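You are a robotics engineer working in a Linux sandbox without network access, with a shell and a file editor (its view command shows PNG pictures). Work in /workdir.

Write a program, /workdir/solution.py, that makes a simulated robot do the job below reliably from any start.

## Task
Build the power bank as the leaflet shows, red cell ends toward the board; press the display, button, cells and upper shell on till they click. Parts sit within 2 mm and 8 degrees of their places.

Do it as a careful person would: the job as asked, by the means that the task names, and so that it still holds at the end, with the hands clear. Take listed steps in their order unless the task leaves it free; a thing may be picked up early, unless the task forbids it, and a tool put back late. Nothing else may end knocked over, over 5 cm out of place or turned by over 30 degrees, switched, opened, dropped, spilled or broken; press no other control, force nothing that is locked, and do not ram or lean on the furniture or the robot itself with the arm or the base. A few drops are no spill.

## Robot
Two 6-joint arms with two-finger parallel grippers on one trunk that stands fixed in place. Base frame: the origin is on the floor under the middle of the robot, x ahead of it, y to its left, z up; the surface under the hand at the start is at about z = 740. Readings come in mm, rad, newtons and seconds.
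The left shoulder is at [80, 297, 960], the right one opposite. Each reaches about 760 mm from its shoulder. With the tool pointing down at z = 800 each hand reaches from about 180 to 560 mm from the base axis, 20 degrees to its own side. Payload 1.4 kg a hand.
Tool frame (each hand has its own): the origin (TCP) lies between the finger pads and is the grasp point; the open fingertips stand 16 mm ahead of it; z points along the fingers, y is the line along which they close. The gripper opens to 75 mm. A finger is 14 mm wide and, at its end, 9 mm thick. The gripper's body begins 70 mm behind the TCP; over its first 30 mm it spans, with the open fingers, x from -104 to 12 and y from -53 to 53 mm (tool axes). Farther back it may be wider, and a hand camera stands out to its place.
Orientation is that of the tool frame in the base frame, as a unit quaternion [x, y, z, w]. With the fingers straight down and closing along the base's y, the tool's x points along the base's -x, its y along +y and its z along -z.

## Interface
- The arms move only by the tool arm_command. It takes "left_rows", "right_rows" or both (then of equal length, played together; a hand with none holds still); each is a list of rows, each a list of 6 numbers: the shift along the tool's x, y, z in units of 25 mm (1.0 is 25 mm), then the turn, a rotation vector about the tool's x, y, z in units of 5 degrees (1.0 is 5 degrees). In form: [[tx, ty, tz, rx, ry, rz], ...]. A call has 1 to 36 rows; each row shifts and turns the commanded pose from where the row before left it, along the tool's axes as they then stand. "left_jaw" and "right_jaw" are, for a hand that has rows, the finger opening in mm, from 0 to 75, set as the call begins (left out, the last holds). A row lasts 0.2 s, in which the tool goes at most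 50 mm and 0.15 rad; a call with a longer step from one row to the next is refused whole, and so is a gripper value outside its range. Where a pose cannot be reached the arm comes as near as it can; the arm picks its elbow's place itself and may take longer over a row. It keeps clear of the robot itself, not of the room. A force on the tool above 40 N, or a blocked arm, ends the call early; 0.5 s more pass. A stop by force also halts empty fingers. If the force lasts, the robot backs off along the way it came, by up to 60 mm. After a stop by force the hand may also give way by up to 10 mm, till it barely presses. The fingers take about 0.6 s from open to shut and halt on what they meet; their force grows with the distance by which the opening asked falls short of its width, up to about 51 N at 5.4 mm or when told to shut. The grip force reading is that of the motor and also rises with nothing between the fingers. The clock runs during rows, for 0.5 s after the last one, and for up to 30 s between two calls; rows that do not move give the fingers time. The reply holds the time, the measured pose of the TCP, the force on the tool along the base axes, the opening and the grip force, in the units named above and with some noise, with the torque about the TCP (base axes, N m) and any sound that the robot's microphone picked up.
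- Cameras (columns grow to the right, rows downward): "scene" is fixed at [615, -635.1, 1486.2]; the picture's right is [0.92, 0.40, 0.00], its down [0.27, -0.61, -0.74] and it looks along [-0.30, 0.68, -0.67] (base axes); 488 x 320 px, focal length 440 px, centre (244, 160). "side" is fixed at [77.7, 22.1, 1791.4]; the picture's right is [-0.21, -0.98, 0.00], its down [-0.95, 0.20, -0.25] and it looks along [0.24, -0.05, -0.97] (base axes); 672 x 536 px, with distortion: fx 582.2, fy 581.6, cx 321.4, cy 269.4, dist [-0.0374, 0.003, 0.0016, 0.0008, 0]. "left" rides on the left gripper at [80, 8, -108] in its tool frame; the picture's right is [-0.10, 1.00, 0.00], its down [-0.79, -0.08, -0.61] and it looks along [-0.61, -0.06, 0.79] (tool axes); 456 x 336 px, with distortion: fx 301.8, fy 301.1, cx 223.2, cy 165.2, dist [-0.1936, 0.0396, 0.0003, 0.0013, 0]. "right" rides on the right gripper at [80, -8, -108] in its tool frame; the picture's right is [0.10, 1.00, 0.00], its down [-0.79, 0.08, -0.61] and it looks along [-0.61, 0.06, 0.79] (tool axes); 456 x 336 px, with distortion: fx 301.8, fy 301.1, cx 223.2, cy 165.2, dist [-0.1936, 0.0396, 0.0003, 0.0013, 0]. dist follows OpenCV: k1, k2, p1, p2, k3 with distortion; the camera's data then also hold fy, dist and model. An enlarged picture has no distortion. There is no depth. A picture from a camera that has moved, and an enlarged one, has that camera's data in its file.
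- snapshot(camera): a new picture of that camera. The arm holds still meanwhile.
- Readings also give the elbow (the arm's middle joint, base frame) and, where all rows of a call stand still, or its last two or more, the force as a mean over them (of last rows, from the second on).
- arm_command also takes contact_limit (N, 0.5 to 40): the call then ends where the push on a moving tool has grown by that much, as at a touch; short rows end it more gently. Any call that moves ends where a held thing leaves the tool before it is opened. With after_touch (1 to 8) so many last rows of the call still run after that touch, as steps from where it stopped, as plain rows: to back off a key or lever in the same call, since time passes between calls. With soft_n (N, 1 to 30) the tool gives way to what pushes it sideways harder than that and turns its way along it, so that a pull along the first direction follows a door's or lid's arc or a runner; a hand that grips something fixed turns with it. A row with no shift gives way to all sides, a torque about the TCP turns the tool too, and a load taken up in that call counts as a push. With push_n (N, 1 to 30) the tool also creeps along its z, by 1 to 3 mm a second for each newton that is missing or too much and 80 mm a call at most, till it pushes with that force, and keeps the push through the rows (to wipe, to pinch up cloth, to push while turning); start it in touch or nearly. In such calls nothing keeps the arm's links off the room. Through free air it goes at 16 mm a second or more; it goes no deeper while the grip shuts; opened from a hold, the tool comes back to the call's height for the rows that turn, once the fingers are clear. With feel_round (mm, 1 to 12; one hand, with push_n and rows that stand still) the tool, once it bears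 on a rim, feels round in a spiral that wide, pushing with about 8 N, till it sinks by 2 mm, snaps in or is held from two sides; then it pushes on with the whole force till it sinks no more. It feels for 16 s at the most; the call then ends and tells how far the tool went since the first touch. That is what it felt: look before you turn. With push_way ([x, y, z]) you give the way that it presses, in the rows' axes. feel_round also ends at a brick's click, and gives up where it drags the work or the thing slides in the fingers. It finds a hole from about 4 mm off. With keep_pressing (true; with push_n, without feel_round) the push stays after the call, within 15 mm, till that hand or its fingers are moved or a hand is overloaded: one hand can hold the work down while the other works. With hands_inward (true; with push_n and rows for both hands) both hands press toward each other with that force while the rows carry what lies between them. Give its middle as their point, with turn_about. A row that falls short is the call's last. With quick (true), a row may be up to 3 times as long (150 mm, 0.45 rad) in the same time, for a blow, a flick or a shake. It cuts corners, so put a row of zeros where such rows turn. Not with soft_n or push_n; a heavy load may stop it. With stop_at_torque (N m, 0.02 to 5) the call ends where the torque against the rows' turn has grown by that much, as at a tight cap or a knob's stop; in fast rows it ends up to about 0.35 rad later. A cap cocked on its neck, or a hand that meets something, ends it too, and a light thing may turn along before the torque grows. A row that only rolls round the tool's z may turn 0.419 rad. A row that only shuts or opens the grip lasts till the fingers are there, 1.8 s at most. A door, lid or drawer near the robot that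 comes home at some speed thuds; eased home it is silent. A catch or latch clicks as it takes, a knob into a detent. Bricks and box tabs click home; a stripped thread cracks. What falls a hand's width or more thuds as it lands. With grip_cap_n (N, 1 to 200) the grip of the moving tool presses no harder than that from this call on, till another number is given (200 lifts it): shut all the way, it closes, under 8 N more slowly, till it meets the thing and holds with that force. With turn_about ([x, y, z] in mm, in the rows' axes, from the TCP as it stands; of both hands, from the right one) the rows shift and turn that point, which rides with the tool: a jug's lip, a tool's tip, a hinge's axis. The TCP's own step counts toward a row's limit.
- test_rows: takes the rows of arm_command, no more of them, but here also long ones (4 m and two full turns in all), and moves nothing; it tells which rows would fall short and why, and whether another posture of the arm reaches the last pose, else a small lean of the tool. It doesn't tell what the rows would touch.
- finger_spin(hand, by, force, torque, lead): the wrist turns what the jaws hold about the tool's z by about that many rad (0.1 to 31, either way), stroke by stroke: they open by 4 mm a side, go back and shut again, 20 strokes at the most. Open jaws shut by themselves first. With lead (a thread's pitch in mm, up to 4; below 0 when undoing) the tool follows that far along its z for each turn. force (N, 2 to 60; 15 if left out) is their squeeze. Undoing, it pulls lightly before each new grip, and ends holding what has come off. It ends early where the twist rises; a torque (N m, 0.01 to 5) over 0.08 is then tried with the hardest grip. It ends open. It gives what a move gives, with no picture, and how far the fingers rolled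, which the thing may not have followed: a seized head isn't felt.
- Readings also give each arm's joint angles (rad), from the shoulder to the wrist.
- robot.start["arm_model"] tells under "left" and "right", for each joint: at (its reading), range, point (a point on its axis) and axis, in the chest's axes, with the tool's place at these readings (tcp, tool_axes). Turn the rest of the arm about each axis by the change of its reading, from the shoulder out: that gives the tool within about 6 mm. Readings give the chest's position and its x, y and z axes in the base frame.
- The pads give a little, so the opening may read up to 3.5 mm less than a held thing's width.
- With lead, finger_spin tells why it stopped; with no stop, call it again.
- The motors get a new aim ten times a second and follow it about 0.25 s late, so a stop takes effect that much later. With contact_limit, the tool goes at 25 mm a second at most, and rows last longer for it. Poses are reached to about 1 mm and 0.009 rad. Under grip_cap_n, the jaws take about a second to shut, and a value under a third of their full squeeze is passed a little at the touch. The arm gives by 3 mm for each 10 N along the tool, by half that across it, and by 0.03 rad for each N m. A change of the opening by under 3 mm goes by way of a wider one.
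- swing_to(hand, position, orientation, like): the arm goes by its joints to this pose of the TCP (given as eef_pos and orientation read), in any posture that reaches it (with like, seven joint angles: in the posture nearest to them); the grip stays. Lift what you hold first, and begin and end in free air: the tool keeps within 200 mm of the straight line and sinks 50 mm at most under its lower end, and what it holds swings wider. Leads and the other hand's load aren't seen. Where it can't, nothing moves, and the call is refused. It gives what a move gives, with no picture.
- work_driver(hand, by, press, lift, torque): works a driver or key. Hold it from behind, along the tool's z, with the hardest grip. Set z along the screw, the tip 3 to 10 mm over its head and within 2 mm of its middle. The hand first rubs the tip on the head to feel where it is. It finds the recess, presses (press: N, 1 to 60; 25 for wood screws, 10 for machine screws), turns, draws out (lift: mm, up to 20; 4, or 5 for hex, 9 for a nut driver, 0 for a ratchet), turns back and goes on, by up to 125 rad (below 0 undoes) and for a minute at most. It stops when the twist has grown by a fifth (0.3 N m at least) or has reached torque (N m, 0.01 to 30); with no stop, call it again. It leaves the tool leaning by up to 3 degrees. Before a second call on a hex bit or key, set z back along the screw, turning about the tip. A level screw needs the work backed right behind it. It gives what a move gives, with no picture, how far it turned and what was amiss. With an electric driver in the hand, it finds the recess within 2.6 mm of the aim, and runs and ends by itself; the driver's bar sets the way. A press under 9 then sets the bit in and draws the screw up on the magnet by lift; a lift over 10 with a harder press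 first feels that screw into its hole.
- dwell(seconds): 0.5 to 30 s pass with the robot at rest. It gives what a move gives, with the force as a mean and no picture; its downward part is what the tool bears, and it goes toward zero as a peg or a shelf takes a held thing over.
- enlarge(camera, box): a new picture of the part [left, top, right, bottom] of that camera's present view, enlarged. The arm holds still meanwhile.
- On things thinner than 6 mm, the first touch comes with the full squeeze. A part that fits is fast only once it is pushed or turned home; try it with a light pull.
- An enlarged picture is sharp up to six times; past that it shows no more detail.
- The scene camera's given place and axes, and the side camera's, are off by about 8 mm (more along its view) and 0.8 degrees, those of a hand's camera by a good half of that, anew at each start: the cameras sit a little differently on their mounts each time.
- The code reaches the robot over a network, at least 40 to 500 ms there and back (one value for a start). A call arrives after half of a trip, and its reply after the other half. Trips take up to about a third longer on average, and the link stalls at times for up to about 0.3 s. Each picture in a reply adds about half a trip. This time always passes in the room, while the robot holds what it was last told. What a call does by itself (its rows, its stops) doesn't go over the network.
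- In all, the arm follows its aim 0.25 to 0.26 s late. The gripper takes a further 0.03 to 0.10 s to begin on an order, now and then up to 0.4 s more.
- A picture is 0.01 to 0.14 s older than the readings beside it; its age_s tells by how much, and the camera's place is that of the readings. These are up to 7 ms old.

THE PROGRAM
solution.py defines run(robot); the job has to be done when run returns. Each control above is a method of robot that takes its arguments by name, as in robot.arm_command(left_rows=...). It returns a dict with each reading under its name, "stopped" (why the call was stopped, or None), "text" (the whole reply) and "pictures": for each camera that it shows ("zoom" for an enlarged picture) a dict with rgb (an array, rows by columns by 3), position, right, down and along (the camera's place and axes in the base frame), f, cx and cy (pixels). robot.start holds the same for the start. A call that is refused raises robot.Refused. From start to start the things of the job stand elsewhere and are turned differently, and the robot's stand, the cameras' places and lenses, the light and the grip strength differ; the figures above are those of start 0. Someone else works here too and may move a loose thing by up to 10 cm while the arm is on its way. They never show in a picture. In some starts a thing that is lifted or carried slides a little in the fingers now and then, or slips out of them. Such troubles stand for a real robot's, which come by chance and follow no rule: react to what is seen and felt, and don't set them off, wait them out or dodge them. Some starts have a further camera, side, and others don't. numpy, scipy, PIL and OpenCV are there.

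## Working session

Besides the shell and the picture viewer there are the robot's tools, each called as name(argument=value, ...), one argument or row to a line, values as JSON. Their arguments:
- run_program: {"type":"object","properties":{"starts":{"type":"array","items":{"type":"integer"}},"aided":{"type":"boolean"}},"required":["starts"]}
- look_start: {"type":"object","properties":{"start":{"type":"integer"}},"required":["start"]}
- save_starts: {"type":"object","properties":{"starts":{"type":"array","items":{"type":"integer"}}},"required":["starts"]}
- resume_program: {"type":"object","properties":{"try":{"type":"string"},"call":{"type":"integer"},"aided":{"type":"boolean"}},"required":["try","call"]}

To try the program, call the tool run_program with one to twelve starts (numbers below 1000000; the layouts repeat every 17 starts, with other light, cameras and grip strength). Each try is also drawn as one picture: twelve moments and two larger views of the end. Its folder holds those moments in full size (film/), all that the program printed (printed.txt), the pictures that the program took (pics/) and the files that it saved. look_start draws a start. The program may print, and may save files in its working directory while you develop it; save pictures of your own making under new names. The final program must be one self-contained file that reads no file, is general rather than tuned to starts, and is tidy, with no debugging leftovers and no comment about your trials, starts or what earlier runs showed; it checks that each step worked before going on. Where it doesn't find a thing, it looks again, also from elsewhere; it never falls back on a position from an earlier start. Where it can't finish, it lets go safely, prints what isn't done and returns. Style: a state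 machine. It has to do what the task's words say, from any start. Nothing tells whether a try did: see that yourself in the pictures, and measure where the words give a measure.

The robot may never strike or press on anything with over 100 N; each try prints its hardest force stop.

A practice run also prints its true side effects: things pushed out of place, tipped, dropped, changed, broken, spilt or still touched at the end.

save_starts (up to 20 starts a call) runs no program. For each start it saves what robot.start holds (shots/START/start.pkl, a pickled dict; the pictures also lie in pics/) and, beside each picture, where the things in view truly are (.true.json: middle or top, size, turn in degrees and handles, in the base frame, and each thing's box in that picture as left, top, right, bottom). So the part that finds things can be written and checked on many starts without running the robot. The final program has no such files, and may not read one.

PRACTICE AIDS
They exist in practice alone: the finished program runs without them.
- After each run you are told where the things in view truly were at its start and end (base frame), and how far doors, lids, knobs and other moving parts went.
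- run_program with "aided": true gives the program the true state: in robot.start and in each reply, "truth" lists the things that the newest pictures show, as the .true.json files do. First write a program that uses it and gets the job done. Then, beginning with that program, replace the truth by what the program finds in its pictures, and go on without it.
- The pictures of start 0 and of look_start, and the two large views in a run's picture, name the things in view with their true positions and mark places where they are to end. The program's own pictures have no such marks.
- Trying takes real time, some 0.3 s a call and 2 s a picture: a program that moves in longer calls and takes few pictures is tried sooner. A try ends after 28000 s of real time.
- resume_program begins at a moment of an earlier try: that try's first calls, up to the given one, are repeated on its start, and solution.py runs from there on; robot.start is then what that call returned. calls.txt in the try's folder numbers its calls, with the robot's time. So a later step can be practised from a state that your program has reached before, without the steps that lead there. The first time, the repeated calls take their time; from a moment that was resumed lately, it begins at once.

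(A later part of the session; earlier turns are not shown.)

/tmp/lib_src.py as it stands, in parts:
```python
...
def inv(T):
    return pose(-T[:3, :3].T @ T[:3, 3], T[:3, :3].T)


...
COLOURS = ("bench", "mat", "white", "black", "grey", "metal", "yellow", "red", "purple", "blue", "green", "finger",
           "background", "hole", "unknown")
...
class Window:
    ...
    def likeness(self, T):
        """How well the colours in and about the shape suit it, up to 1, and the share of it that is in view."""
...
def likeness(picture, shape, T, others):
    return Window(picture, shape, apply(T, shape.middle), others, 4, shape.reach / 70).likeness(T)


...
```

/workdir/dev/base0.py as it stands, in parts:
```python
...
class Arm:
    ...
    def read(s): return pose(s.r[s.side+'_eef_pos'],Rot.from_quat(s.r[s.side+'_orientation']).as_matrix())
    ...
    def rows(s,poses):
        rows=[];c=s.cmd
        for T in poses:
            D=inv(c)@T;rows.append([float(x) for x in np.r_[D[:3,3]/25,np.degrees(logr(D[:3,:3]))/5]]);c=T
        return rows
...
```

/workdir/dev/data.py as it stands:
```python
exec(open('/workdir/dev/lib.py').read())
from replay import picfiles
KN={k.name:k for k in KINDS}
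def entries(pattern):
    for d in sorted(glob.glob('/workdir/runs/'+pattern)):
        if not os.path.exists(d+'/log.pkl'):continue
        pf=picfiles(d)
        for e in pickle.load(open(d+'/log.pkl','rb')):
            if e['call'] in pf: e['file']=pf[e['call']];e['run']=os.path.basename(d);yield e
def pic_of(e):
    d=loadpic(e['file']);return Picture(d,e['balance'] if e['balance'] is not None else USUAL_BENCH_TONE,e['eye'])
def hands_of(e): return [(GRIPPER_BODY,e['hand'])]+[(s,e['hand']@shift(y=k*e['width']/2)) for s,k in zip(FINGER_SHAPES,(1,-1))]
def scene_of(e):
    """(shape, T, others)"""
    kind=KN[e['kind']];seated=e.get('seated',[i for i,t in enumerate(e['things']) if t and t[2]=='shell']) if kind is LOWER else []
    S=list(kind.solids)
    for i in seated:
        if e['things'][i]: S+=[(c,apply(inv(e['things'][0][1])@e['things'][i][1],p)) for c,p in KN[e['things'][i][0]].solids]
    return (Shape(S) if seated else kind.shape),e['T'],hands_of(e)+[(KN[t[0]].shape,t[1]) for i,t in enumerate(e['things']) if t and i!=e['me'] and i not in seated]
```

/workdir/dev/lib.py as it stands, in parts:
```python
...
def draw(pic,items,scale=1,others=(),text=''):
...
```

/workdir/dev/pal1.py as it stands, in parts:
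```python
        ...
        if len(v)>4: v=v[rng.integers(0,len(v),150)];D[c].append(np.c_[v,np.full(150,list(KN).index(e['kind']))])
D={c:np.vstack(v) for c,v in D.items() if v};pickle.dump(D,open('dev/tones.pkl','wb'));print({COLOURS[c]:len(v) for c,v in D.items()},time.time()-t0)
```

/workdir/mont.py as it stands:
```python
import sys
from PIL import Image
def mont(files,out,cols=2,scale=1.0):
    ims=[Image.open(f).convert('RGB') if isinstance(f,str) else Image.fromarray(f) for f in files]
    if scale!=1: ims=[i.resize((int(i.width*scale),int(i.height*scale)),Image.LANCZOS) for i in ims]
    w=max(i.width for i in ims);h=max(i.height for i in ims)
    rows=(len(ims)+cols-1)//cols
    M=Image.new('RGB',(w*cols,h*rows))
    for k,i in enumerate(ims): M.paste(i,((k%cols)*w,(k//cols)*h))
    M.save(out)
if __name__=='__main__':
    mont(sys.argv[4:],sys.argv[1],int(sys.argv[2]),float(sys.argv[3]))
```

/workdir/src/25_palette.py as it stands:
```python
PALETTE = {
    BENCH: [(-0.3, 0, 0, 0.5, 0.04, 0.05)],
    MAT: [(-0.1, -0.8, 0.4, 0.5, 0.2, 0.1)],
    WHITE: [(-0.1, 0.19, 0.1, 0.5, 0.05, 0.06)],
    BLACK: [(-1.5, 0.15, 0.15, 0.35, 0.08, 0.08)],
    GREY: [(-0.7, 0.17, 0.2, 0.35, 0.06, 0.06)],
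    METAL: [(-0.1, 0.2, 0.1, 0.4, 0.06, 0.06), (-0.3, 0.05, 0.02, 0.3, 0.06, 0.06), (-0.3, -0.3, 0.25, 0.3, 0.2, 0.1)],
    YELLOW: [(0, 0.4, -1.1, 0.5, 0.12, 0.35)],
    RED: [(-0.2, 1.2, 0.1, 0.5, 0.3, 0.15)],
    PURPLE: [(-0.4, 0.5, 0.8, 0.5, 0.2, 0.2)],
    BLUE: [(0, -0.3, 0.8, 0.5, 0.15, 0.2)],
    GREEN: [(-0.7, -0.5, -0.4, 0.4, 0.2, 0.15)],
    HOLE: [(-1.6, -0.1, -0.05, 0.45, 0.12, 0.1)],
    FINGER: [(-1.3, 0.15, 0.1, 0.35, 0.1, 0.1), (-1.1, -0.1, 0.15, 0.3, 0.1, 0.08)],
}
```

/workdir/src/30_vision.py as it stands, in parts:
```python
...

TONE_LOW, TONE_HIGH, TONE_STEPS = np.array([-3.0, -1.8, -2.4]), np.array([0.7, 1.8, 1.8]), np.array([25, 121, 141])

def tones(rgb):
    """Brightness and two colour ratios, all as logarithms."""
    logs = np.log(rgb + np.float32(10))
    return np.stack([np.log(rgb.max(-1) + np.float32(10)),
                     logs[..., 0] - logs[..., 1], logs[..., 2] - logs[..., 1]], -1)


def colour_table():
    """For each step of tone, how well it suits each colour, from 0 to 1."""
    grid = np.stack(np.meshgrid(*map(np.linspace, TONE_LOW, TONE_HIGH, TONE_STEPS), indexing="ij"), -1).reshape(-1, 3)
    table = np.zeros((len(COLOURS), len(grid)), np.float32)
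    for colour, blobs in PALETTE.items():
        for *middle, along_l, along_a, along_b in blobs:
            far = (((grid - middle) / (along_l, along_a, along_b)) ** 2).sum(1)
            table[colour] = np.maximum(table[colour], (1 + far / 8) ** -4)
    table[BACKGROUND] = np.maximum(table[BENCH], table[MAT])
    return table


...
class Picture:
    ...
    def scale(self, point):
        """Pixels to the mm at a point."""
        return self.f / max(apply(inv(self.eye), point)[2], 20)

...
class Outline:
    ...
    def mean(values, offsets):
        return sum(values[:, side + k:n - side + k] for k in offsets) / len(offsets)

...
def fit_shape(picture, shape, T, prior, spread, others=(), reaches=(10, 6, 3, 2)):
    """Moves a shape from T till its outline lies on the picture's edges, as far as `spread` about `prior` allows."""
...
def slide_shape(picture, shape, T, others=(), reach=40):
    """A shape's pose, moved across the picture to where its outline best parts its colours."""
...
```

View /workdir/tmp/a.png

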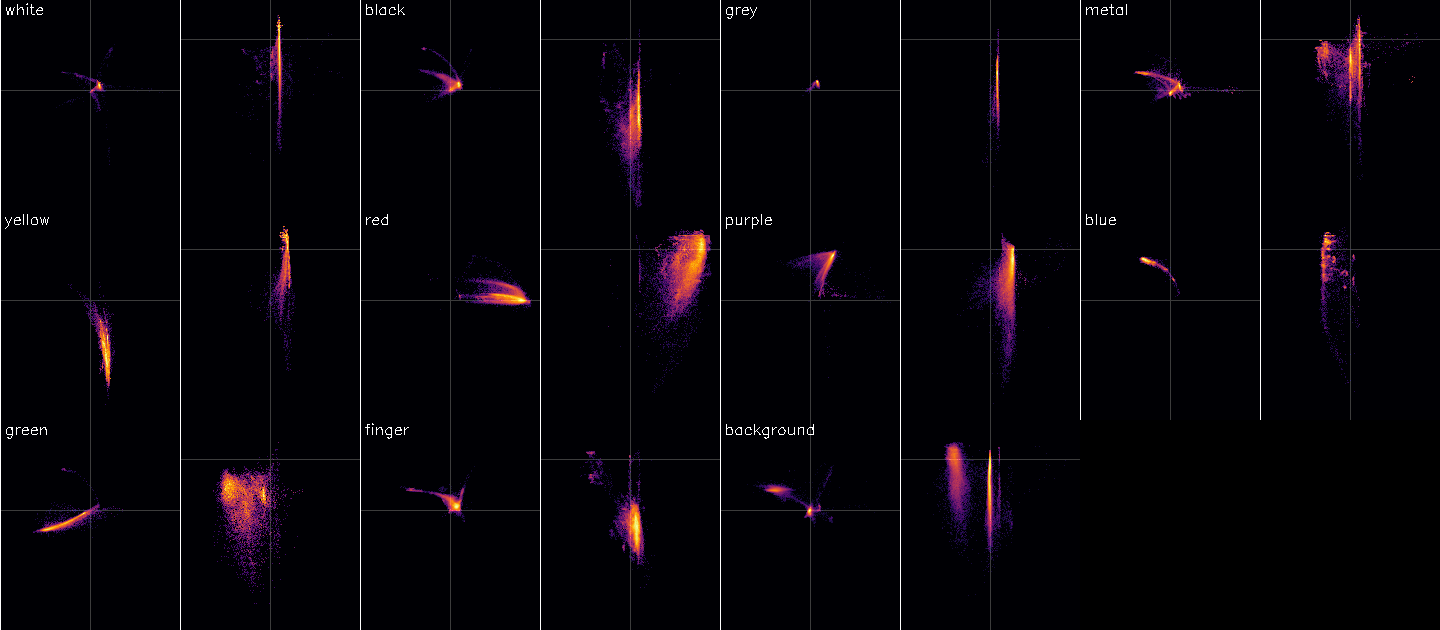

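```bash
cd /workdir; cat > dev/pal3.py <<'E'
# fits the palette
exec(open('dev/lib.py').read())
from scipy.special import gammaln
D=pickle.load(open('dev/tones.pkl','rb'));rng=np.random.default_rng(1);NU=5
b=D.pop(BACKGROUND);D[BENCH]=b[(np.hypot(b[:,1],b[:,2])<0.11+0.04*np.clip(-b[:,0],0,2))];D[MAT]=b[(b[:,1]<-0.3)&(b[:,2]>0.2)&(b[:,2]<0.65)]
f=D[FINGER];D[FINGER]=f[(f[:,0]<-0.55)&(f[:,2]<0.45)]
f=D[BLUE];D[BLUE]=f[f[:,1]<-0.12]
f=D[BLACK];D[BLACK]=f[f[:,0]<-0.45]
K={BENCH:2,MAT:2,WHITE:3,BLACK:3,GREY:2,METAL:4,YELLOW:2,RED:3,PURPLE:3,BLUE:2,GREEN:2,FINGER:2}
def dens(v,m,C):
    d=((v-m)@np.linalg.inv(C)*(v-m)).sum(1);return np.exp(gammaln((NU+3)/2)-gammaln(NU/2))/(NU*np.pi)**1.5/np.sqrt(np.linalg.det(C))*(1+d/NU)**(-(NU+3)/2),d
out='''# For each colour, the blobs of tones in which it shows: share, middle, and the lower triangle of its spread's root.
# Tones are relative to that of the lit bench. Glossy colours mirror the bench and the mat.
PALETTE = {
'''
for c,k in K.items():
    v=D[c][:,:3];v=v[rng.integers(0,len(v),12000)];v=v+rng.normal(0,1,v.shape)*[.16,.015,.015];best=None
    for rep in range(5):
        M=v[rng.integers(0,len(v),k)].copy();C=[np.cov(v.T)]*k;w=np.full(k,1/k)
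        for it in range(50):
            pd=[dens(v,M[j],C[j]) for j in range(k)];p=np.array([w[j]*pd[j][0] for j in range(k)]);tot=p.sum(0)+2e-3;r=p/tot
            for j in range(k):
                u=r[j]*(NU+3)/(NU+pd[j][1]);M[j]=u@v/u.sum();C=list(C);C[j]=(v-M[j]).T@((v-M[j])*u[:,None])/r[j].sum()+np.diag([.05,.008,.008])**2
            w=r.sum(1)/r.sum()
        if best is None or np.log(tot).mean()>best[0]:best=np.log(tot).mean(),w,M.copy(),C
    _,w,M,C=best;w=w**.7/(w**.7).sum();rows=[]
    for j in np.argsort(-w):
        L=np.linalg.cholesky(C[j])[np.tril_indices(3)];rows.append('(%.2f, (%.2f, %.2f, %.2f), (%s))'%(w[j],*M[j],', '.join('%.3f'%x for x in L)))
    name=COLOURS[c].upper();out+='    %s: [%s],\n'%(name,(',\n'+' '*(7+len(name))).join(rows))
out=out.replace('-0.00,','0.00,').replace('-0.00)','0.00)').replace('-0.000','0.000')+'}\n\n\n';open('src/25_palette.py','w').write(out);print(out)
E
python3 dev/pal3.py; python3 - <<'E'
def sub(f,a,b,n=1):
    s=open(f).read();assert a in s,(f,a);open(f,'w').write(s.replace(a,b) if n==0 else s.replace(a,b,n))
f='/workdir/src/30_vision.py'
sub(f,'''    """For each step of tone, how well it suits each colour, from 0 to 1."""''','''    """For each step of tone, how likely it is to be each colour."""''')
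sub(f,'''        for *middle, along_l, along_a, along_b in blobs:
            far = (((grid - middle) / (along_l, along_a, along_b)) ** 2).sum(1)
            table[colour] = np.maximum(table[colour], (1 + far / 8) ** -4)
    table[BACKGROUND] = np.maximum(table[BENCH], table[MAT])
''','''        for share, middle, triangle in blobs:
            root = np.zeros((3, 3))
            root[np.tril_indices(3)] = triangle
            far = (((grid - middle) @ np.linalg.inv(root).T) ** 2).sum(1)
            table[colour] += share / np.linalg.det(root) * (1 + far / 5) ** -4
    table **= 0.7
    table /= table.sum(0) + 0.2
    table[BACKGROUND] = table[BENCH] + table[MAT]
''')
sub(f,'np.array([25, 121, 141])','np.array([25, 181, 211])')
E
cat > dev/t2.py <<'E'
# refits the logged measurements with the present models and palette
exec(open('dev/data.py').read())
from collections import defaultdict
R=defaultdict(list);bad=[];rng=np.random.default_rng(0)
E=[e for e in entries(sys.argv[1]) if e.get('what')!='wide' and (len(sys.argv)<3 or e['kind'][:3] in sys.argv[2:])]
if len(E)>600:E=[E[i] for i in rng.permutation(len(E))[:600]]
for e in E:
    pic=pic_of(e);shape,T,others=scene_of(e);P0=e['things'][e['me']][1];S=np.diag([3,3,3,.1,.1,.1])**2
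    if not e['ok']: T=slide_shape(pic,shape,P0,others,8*pic.scale(P0[:3,3]))
    f=fit_shape(pic,shape,T,P0 if not e['ok'] else T,S,others);lk=likeness(pic,shape,f.T,others)[0]
    R[e['kind']].append((e['support'],f.support,lk));bad.append((f.support,len(bad),pic.rgb.astype('u1') if 0 else None,e,f.T,lk))
for k,v in R.items(): v=np.array(v);print('%-12s'%k,len(v),'old',np.percentile(v[:,0],[5,20,50]),'new',np.percentile(v[:,1],[5,20,50]),'like',np.percentile(v[:,2],[5,20,50]))
ims=[]
for s,_,_,e,T,lk in sorted(bad)[:20]:
    shape,_,others=scene_of(e);ims.append(draw(pic_of(e),[(shape,T)],1,others,'%s %d %.2f %.2f'%(e['run'][4:],e['call'],s,lk)))
mont(ims,'tmp/a.png',5,.75)
E
rm -f tmp/*; time python3 dev/t2.py '017*'
```

```text
# For each colour, the blobs of tones in which it shows: share, middle, and the lower triangle of its spread's root.
# Tones are relative to that of the lit bench. Glossy colours mirror the bench and the mat.
PALETTE = {
    BENCH: [(0.62, (-0.23, -0.01, -0.01), (0.224, 0.003, 0.020, 0.006, 0.004, 0.022)),
            (0.38, (-0.66, -0.01, -0.03), (0.256, -0.003, 0.021, 0.005, 0.005, 0.032))],
    MAT: [(0.67, (0.01, -0.71, 0.39), (0.208, -0.011, 0.062, -0.004, -0.001, 0.022)),
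          (0.33, (-0.49, -0.65, 0.41), (0.247, -0.006, 0.083, 0.007, -0.013, 0.037))],
    WHITE: [(0.50, (-0.01, 0.18, 0.10), (0.250, -0.001, 0.020, 0.014, -0.001, 0.025)),
            (0.40, (-0.46, 0.19, 0.07), (0.322, -0.003, 0.021, 0.011, -0.004, 0.027)),
            (0.09, (-0.38, 0.03, 0.00), (0.212, 0.017, 0.083, -0.015, -0.092, 0.074))],
    BLACK: [(0.54, (-1.27, 0.17, 0.11), (0.301, -0.001, 0.024, 0.013, -0.004, 0.030)),
            (0.28, (-1.43, 0.05, 0.03), (0.319, 0.008, 0.050, -0.002, 0.020, 0.033)),
            (0.19, (-1.62, -0.05, 0.20), (0.293, -0.035, 0.117, 0.018, -0.055, 0.042))],
    GREY: [(0.75, (-0.66, 0.15, 0.16), (0.248, 0.000, 0.018, 0.005, -0.002, 0.021)),
           (0.25, (-1.17, 0.14, 0.11), (0.232, 0.001, 0.039, 0.005, 0.006, 0.028))],
    METAL: [(0.34, (-0.23, 0.19, 0.08), (0.344, -0.004, 0.026, 0.015, -0.009, 0.034)),
            (0.28, (-0.45, 0.02, -0.05), (0.255, 0.001, 0.032, 0.005, 0.013, 0.025)),
            (0.19, (-0.25, -0.51, 0.33), (0.198, -0.006, 0.080, 0.001, -0.010, 0.020)),
            (0.19, (-0.40, 0.04, 0.12), (0.261, 0.016, 0.127, 0.016, -0.066, 0.080))],
    YELLOW: [(0.65, (0.02, 0.33, -1.11), (0.282, -0.013, 0.037, 0.016, -0.098, 0.237)),
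             (0.35, (-0.55, 0.26, -0.83), (0.301, 0.017, 0.069, -0.085, -0.184, 0.168))],
    RED: [(0.47, (-0.29, 1.11, 0.05), (0.330, 0.030, 0.164, 0.018, -0.013, 0.046)),
          (0.39, (-0.02, 1.40, 0.00), (0.233, 0.017, 0.061, 0.007, -0.011, 0.034)),
          (0.14, (-0.45, 1.19, 0.25), (0.324, 0.117, 0.120, -0.042, -0.031, 0.040))],
    PURPLE: [(0.48, (-0.22, 0.44, 0.88), (0.217, 0.003, 0.029, 0.004, 0.017, 0.033)),
             (0.32, (-0.62, 0.38, 0.74), (0.398, -0.001, 0.051, 0.016, 0.073, 0.053)),
             (0.20, (-0.56, 0.25, 0.64), (0.261, 0.014, 0.090, 0.027, -0.015, 0.230))],
    BLUE: [(0.52, (-0.14, -0.51, 0.81), (0.311, 0.011, 0.036, -0.002, -0.011, 0.024)),
           (0.48, (0.02, -0.41, 0.76), (0.264, -0.032, 0.069, 0.005, -0.026, 0.025))],
    GREEN: [(0.55, (-0.78, -0.33, -0.19), (0.349, 0.059, 0.183, 0.038, 0.084, 0.033)),
            (0.45, (-0.56, -0.77, -0.36), (0.236, -0.013, 0.117, -0.002, 0.031, 0.025))],
    FINGER: [(0.74, (-1.20, 0.13, 0.08), (0.222, -0.005, 0.036, 0.008, 0.003, 0.037)),
             (0.26, (-1.10, 0.01, 0.18), (0.208, -0.002, 0.082, 0.012, -0.043, 0.044))],
}



display      58 old [0.18 0.28 0.65] new [0.69 0.75 0.83] like [0.52 0.58 0.68]
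cell         217 old [0.62 0.73 0.82] new [0.7  0.78 0.85] like [0.81 0.87 0.91]
upper shell  42 old [0.53 0.76 0.91] new [0.75 0.89 0.96] like [0.8  0.83 0.89]
lower shell  70 old [0.55 0.74 0.94] new [0.57 0.77 0.95] like [0.89 0.94 0.95]
torch        55 old [0.52 0.68 0.92] new [0.58 0.77 0.95] like [0.58 0.75 0.84]
button       55 old [0.28 0.9  1.  ] new [0.28 0.91 1.  ] like [-0.12  0.85  0.89]
board        48 old [0.72 0.79 0.83] new [0.73 0.81 0.86] like [0.66 0.7  0.78]
contact bar  55 old [0.36 0.39 0.55] new [0.53 0.64 0.8 ] like [0.21 0.29 0.53]
real	1m39.758s
user	2m15.028s
sys	0m1.074s
```

View /workdir/tmp/a.png

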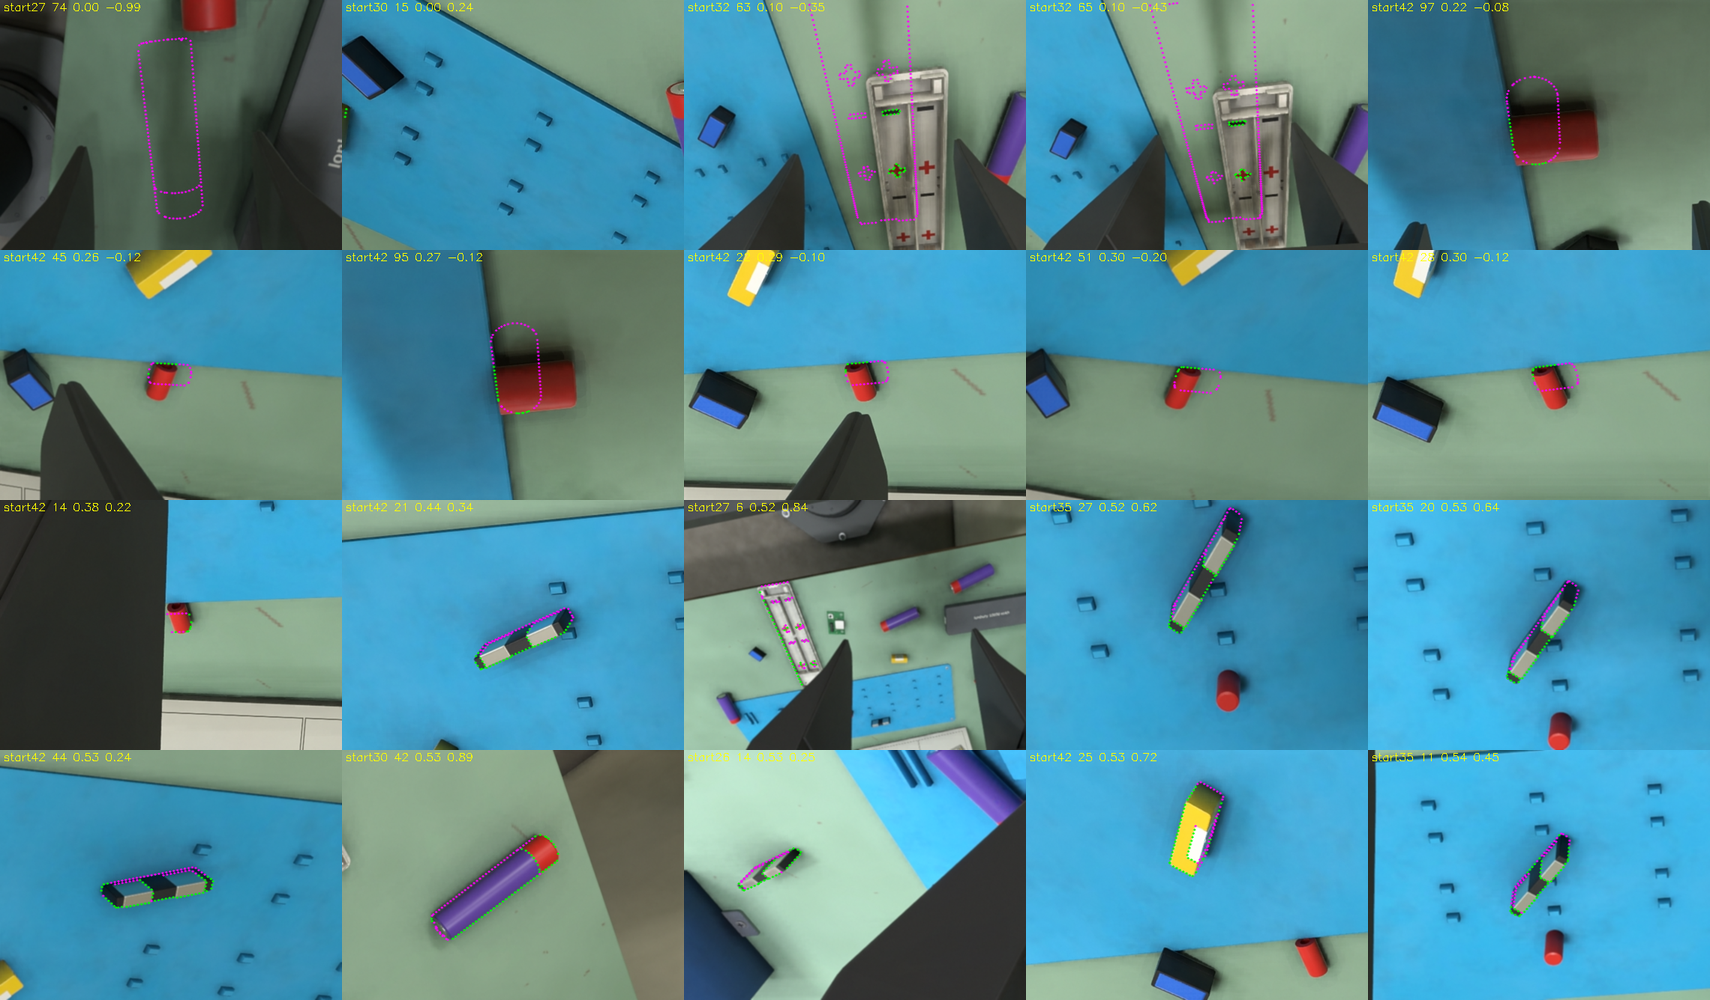

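```bash
cd /workdir && ls && wc -l src/* dev/*.py
```

```text
dev
mont.py
pics
runs
shots
solution.py
src
start0
tmp
    93 src/10_geom.py
    96 src/20_shapes.py
    92 src/23_kinds.py
    36 src/25_palette.py
   239 src/30_vision.py
    74 src/40_belief.py
   217 src/50_arm.py
   174 src/60_world.py
   195 src/65_search.py
   125 src/70_room.py
   145 src/80_plan.py
   340 src/90_job.py
    21 dev/a3.py
    25 dev/a4.py
    25 dev/aided.py
    32 dev/b1.py
    29 dev/b2.py
    22 dev/b3.py
    68 dev/base0.py
    12 dev/build.py
    12 dev/cmds.py
    19 dev/data.py
    20 dev/e1.py
    38 dev/e2.py
    17 dev/e3.py
    31 dev/e4.py
    16 dev/e5.py
    15 dev/e6.py
    25 dev/f1.py
    34 dev/gather.py
    79 dev/hooks.py
    36 dev/k2.py
    23 dev/k3.py
    27 dev/kin.py
     4 dev/kinds_dev.py
    59 dev/lib.py
    29 dev/map.py
     8 dev/ov.py
    21 dev/pal1.py
     9 dev/pal2.py
    30 dev/pal3.py
    82 dev/params.py
    16 dev/rect.py
    27 dev/replay.py
     1 dev/survey_only.py
    22 dev/t1.py
    16 dev/t2.py
  2776 total
```

```bash
cd /workdir && cat src/10_geom.py src/20_shapes.py src/23_kinds.py
```

```text
import contextlib
import itertools
import math
from collections import Counter
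from dataclasses import dataclass

import cv2
import numpy as np
from scipy.linalg import block_diag
from scipy.spatial import ConvexHull
from scipy.spatial.transform import Rotation

# ---------------------------------------------------------------------------
# Poses: 4 x 4 matrices, in mm and rad
# ---------------------------------------------------------------------------

X, Y, Z = np.eye(3)
SAME = np.eye(4)
DEG = math.pi / 180


def rot(vector):
    return cv2.Rodrigues(np.asarray(vector, float))[0]


def rotvec(matrix):
    (xx, xy, xz), (yx, yy, yz), (zx, zy, zz) = matrix[:3, :3].tolist()
    axis, cosine = (zy - yz, xz - zx, yx - xy), xx + yy + zz - 1
    if cosine < -1.8:
        return Rotation.from_matrix(matrix[:3, :3]).as_rotvec()
    sine = math.hypot(*axis) + 1e-300
    return np.array(axis) * (math.atan2(sine, cosine) / sine)


def pose(position=(0, 0, 0), rotation=np.eye(3)):
    T = SAME.copy()
    T[:3, :3] = rotation
    T[:3, 3] = position
    return T


def shift(x=0.0, y=0.0, z=0.0):
    return pose((x, y, z))


def turn(axis, angle):
    return pose(rotation=rot(np.asarray(axis, float) * angle))


def inv(T):
    return pose(-T[:3, :3].T @ T[:3, 3], T[:3, :3].T)


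def apply(T, points):
    return np.asarray(points, float) @ T[:3, :3].T + T[:3, 3]


def twist(T):
    """A pose as six numbers: its shift and its rotation vector."""
    return np.concatenate([T[:3, 3], rotvec(T)])


def untwist(six):
    return pose(six[:3], rot(six[3:]))


def unit(vector):
    return np.asarray(vector, float) / np.linalg.norm(vector)


def wrap(angle):
    return (angle + math.pi) % (2 * math.pi) - math.pi


def heading(vector):
    return math.atan2(vector[1], vector[0])


def angle_between(a, b):
    return math.acos(np.clip(unit(a) @ unit(b), -1, 1))


def rotation_onto(a, b):
    """The least rotation that takes direction a to direction b."""
    axis = np.cross(a, b)
    size = np.linalg.norm(axis)
    return rot(axis / size * angle_between(a, b)) if size > 1e-9 else np.eye(3)


def distance(A, B):
    return float(np.linalg.norm(A[:3, 3] - B[:3, 3]))


# ---------------------------------------------------------------------------
# Shapes: unions of convex solids, each of one colour
# ---------------------------------------------------------------------------

COLOURS = ("bench", "mat", "white", "black", "grey", "metal", "yellow", "red", "purple", "blue", "green", "finger",
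           "background", "hole", "unknown")
(BENCH, MAT, WHITE, BLACK, GREY, METAL, YELLOW, RED, PURPLE, BLUE, GREEN, FINGER,
 BACKGROUND, HOLE, UNKNOWN) = range(len(COLOURS))


def box(colour, x, y, z):
    return colour, np.array(list(itertools.product(x, y, z)), float)


def rounded(colour, x, y, z, radius, top=0.0, bottom=0.0):
    """A box with rounded upright edges and a chamfer at its top and its bottom."""
    points = []
    for height, inset in {0: (z[0], bottom), 1: (z[0] + bottom, 0), 2: (z[1] - top, 0), 3: (z[1], top)}.values():
        for quarter, (cx, cy) in enumerate([(x[1] - radius, y[1] - radius), (x[0] + radius, y[1] - radius),
                                            (x[0] + radius, y[0] + radius), (x[1] - radius, y[0] + radius)]):
            for a in np.linspace(0, math.pi / 2, 4 if radius > 2 else 2) + quarter * math.pi / 2:
                r = max(radius - inset, 0.01)
                points.append((cx + r * math.cos(a), cy + r * math.sin(a), height))
    return colour, np.array(points)


def lathe(colour, profile, centre=(0, 0), axis=2, sides=28):
    """A round body about an axis; the profile lists (place along the axis, radius)."""
    a = (np.arange(sides) + 0.5) * 2 * math.pi / sides
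    rings = [np.c_[centre[0] + r * np.cos(a), centre[1] + r * np.sin(a), np.full(sides, h)] for h, r in profile]
    return colour, np.roll(np.vstack(rings), axis - 2, axis=1)


def roofed(colour, x, y, z, ridge_x, ridge_y, rise):
    """A box whose top narrows to a smaller rectangle over its last `rise` mm."""
    return colour, np.vstack([box(colour, x, y, (z[0], z[1] - rise))[1], box(colour, ridge_x, ridge_y, z[1:])[1]])


def both(half):
    return -half, half


class Shape:
    """Casts rays at a union of convex solids and lists their outlines."""

    def __init__(self, solids):
        self.solids = solids
        self.colour = np.array([colour for colour, _ in solids])
        self.points = np.vstack([points for _, points in solids])
        planes, edges, self.spans, first = [], [], [], 0
        for number, (_, points) in enumerate(solids):
            hull = ConvexHull(points)
            _, keep, face = np.unique(hull.equations.round(4), axis=0, return_index=True, return_inverse=True)
            face = face.ravel() + sum(map(len, planes))
            for i, others in enumerate(hull.neighbors):
                for j in others[(others > i) & (face[others] != face[i])]:
                    a, b = np.intersect1d(hull.simplices[i], hull.simplices[j]) + first
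                    edges.append((a, b, face[i], face[j], number))
            self.spans.append((face.min(), face.max() + 1))
            planes.append(hull.equations[keep])
            first += len(points)
        self.planes = np.vstack(planes)
        self.edges = np.array(edges)
        self.boxes = np.array([[points.min(0), points.max(0)] for _, points in solids])
        self.low, self.high = self.points.min(0), self.points.max(0)
        self.middle = (self.low + self.high) / 2
        self.reach = float(np.linalg.norm(self.high - self.middle))
        self.corners = box(0, *zip(self.low, self.high))[1]

    def cast(self, eye, rays):
        """For each ray from the eye: how far along it the first hit lies, and on which solid."""
        def crossing(low, high, inverse):
            first, second = (low - eye)[:, None] * inverse, (high - eye)[:, None] * inverse
            return np.minimum(first, second).max(0) <= np.maximum(first, second).min(0)

        depth, solid = np.full(len(rays), np.inf), np.full(len(rays), -1)
        rays = np.ascontiguousarray(rays.T)
        inverse = 1 / np.where(np.abs(rays) < 1e-12, 1e-12, rays)
        some = np.flatnonzero(crossing(self.low, self.high, inverse))
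        inverse = np.ascontiguousarray(inverse[:, some])
        room = -(self.planes[:, :3] @ eye + self.planes[:, 3])
        for number, ((a, b), bounds) in enumerate(zip(self.spans, self.boxes) if len(some) else ()):
            near = some[crossing(*bounds, inverse)]
            slope = self.planes[a:b, :3] @ rays[:, near]
            t = room[a:b, None] / np.where(slope == 0, 1e-12, slope)
            enter = np.where(slope < 0, t, 0).max(0)
            hit = (enter <= np.where(slope >= 0, t, np.inf).min(0)) & (enter < depth[near]) & (enter > 0)
            depth[near[hit]], solid[near[hit]] = enter[hit], number
        return depth, solid

    def outline(self, eye):
        """The edges at which a solid turns away from the eye."""
        facing = self.planes[:, :3] @ eye + self.planes[:, 3] > 0
        return self.edges[facing[self.edges[:, 2]] != facing[self.edges[:, 3]]]


# ---------------------------------------------------------------------------
# The parts: how they can lie, how they are held and where they belong
# ---------------------------------------------------------------------------

FINGERTIP = np.array([1.0, 0.0, 16.0])
HALF_TURNS = (SAME, turn(Z, math.pi))


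@dataclass(eq=False)
class Grasp:
    G: np.ndarray       # the tool in the part's frame
    width: float
    fits: bool          # whether the part can go into the shell in this grasp
    cost: float


def grasps(tips, closing, width, way=-Z, fits=True, cost=0.0):
    """The two grasps, half a turn apart, that bring the fingertips to a point of the part."""
    frames = [np.c_[np.cross(y, way), y, way] for y in (closing, -closing)]
    return [Grasp(pose(tips - axes @ FINGERTIP, axes), width, fits, cost) for axes in frames]


def pinches(point, closing, width, past=3.0, cost=0.0):
    """Grasps from all round a closing axis, with the fingertips so many mm past a point of the part."""
    ways = [rot(closing * angle) @ (X if abs(closing[2]) > 0.5 else -Z) for angle in np.arange(24) * 15 * DEG]
    return [grasp for way in ways for grasp in grasps(point + past * way, closing, width, way, False, cost)]


@dataclass(eq=False)
class Kind:
    name: str
    solids: list
    colour: int                 # the colour by which it is sought
    grasps: list
    faces: tuple = (-Z,)        # its directions that can point down while it rests, upright first
    turns: tuple = (SAME,)      # the turns that leave it alike
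    spin: int = None            # the axis about which it is round
    number: int = 1
    entry: float = 0.0          # how far over its seat it begins to touch the shell
    release: float = 0.0        # how far over its seat it is let go
    play: float = 4.0           # how far each finger can draw back from it there
    click: float = 0.0          # how hard it may be pressed for its click, in N; 0 where it has none

    def __post_init__(self):
        self.shape = Shape(self.solids)

    def face_down(self, T):
        return min(self.faces, key=lambda face: T[2, :3] @ face)

    def resting(self, face, point, yaw):
        """Its pose on a face, with its middle over a point of the surface."""
        T = turn(Z, yaw) @ pose(rotation=rotation_onto(face, -Z) if face[2] < 0.9 else rot(math.pi * X))
        middle, foot = apply(T, self.shape.middle), apply(T, self.shape.points)[:, 2].min()
        return pose(np.asarray(point) - (middle[0], middle[1], foot)) @ T


LOWER = Kind("lower shell", LOWER_SOLIDS, WHITE, grasps((0, 0, 2), Y, 48.7, fits=False))
TORCH = Kind("torch", TORCH_SOLIDS, YELLOW,
             grasps((0, 0, 12), X, 9) + grasps((0, 0, 12), Y, 28, cost=0.3)
             + pinches((0, 0, 8.5), X, 9) + pinches((0, 0, 8.5), Y, 28) + pinches((0, 0, 8.5), Z, 17),
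             faces=(-Z, Z, X, -X, Y, -Y), entry=13, release=1.5)
BAR = Kind("contact bar", BAR_SOLIDS, BLACK,
           grasps((0, 0, 11), X, 5) + grasps((0, 0, 11.5), Y, 41, cost=0.3)
           + pinches((0, 0, 8), X, 5) + pinches((0, 0, 8), Y, 41) + pinches((0, 0, 8), Z, 16),
           faces=(-Z, Z, X, Y), turns=HALF_TURNS, entry=11, release=1.5)
BOARD = Kind("board", BOARD_SOLIDS, GREEN,
             grasps((6, 0, 3.2), Y, 14)
             + [g for g in pinches((6.5, 0, 6), Y, 14) + pinches((1.9, -3, 5.5), X, 23.4, cost=0.3) if g.G[2, 2] < -0.6]
             + pinches((0, 0, 0.7), Y, 40, cost=1.0),
             faces=(-Z, Z, X), entry=10, release=1, play=2.5)
DISPLAY = Kind("display", DISPLAY_SOLIDS, BLUE,
               grasps((0, 0, 9.5), X, 11) + grasps((0, 0, 8), Y, 22, cost=0.3)
               + pinches((0, 0, 7), X, 11) + pinches((0, 0, 7), Y, 22) + pinches((0, 0, 7), Z, 14),
               faces=(-Z, Z, X, Y), turns=HALF_TURNS, entry=8, click=12)
BUTTON = Kind("button", BUTTON_SOLIDS, RED,
              grasps((0, 0, 9), X, 8.9) + pinches((0, 0, 7.5), Y, 8.9),
              faces=(-Z, Z, X), turns=tuple(turn(Z, a) for a in np.arange(12) * 30 * DEG), spin=2, entry=6, click=12)
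CELL = Kind("cell", CELL_SOLIDS, PURPLE,
            grasps((0, 0, -2), Y, 18.4) + pinches((0, 0, 0), Y, 18.4, 4) + pinches((0, 0, 0), X, 65, cost=0.5),
            spin=0, number=4, entry=16, release=5, play=1.8, click=18)
UPPER = Kind("upper shell", UPPER_SOLIDS, GREY,
             grasps((0, 0, 7), Y, 48.3) + pinches((0, 0, 8), Y, 48.3),
             entry=17, click=28)
KINDS = (LOWER, UPPER, BOARD, TORCH, CELL, DISPLAY, BAR, BUTTON)

# The leaflet's steps: each part with its seat in the lower shell, whose x points to the board.
STEPS = ((TORCH, shift(-85.5, 0, 2.4)), (BAR, shift(-9.4, 0, 2.3)), (BOARD, shift(76.5, 0, 5)),
         (DISPLAY, shift(69.3, -7.1, 7)), (BUTTON, shift(69.3, 13, 9.5)),
         *((CELL, shift(x, y, 11.7)) for x in (-45.1, 26.5) for y in (-11.1, 11.1)),
         (UPPER, shift(0, 0, 7.3)))
```

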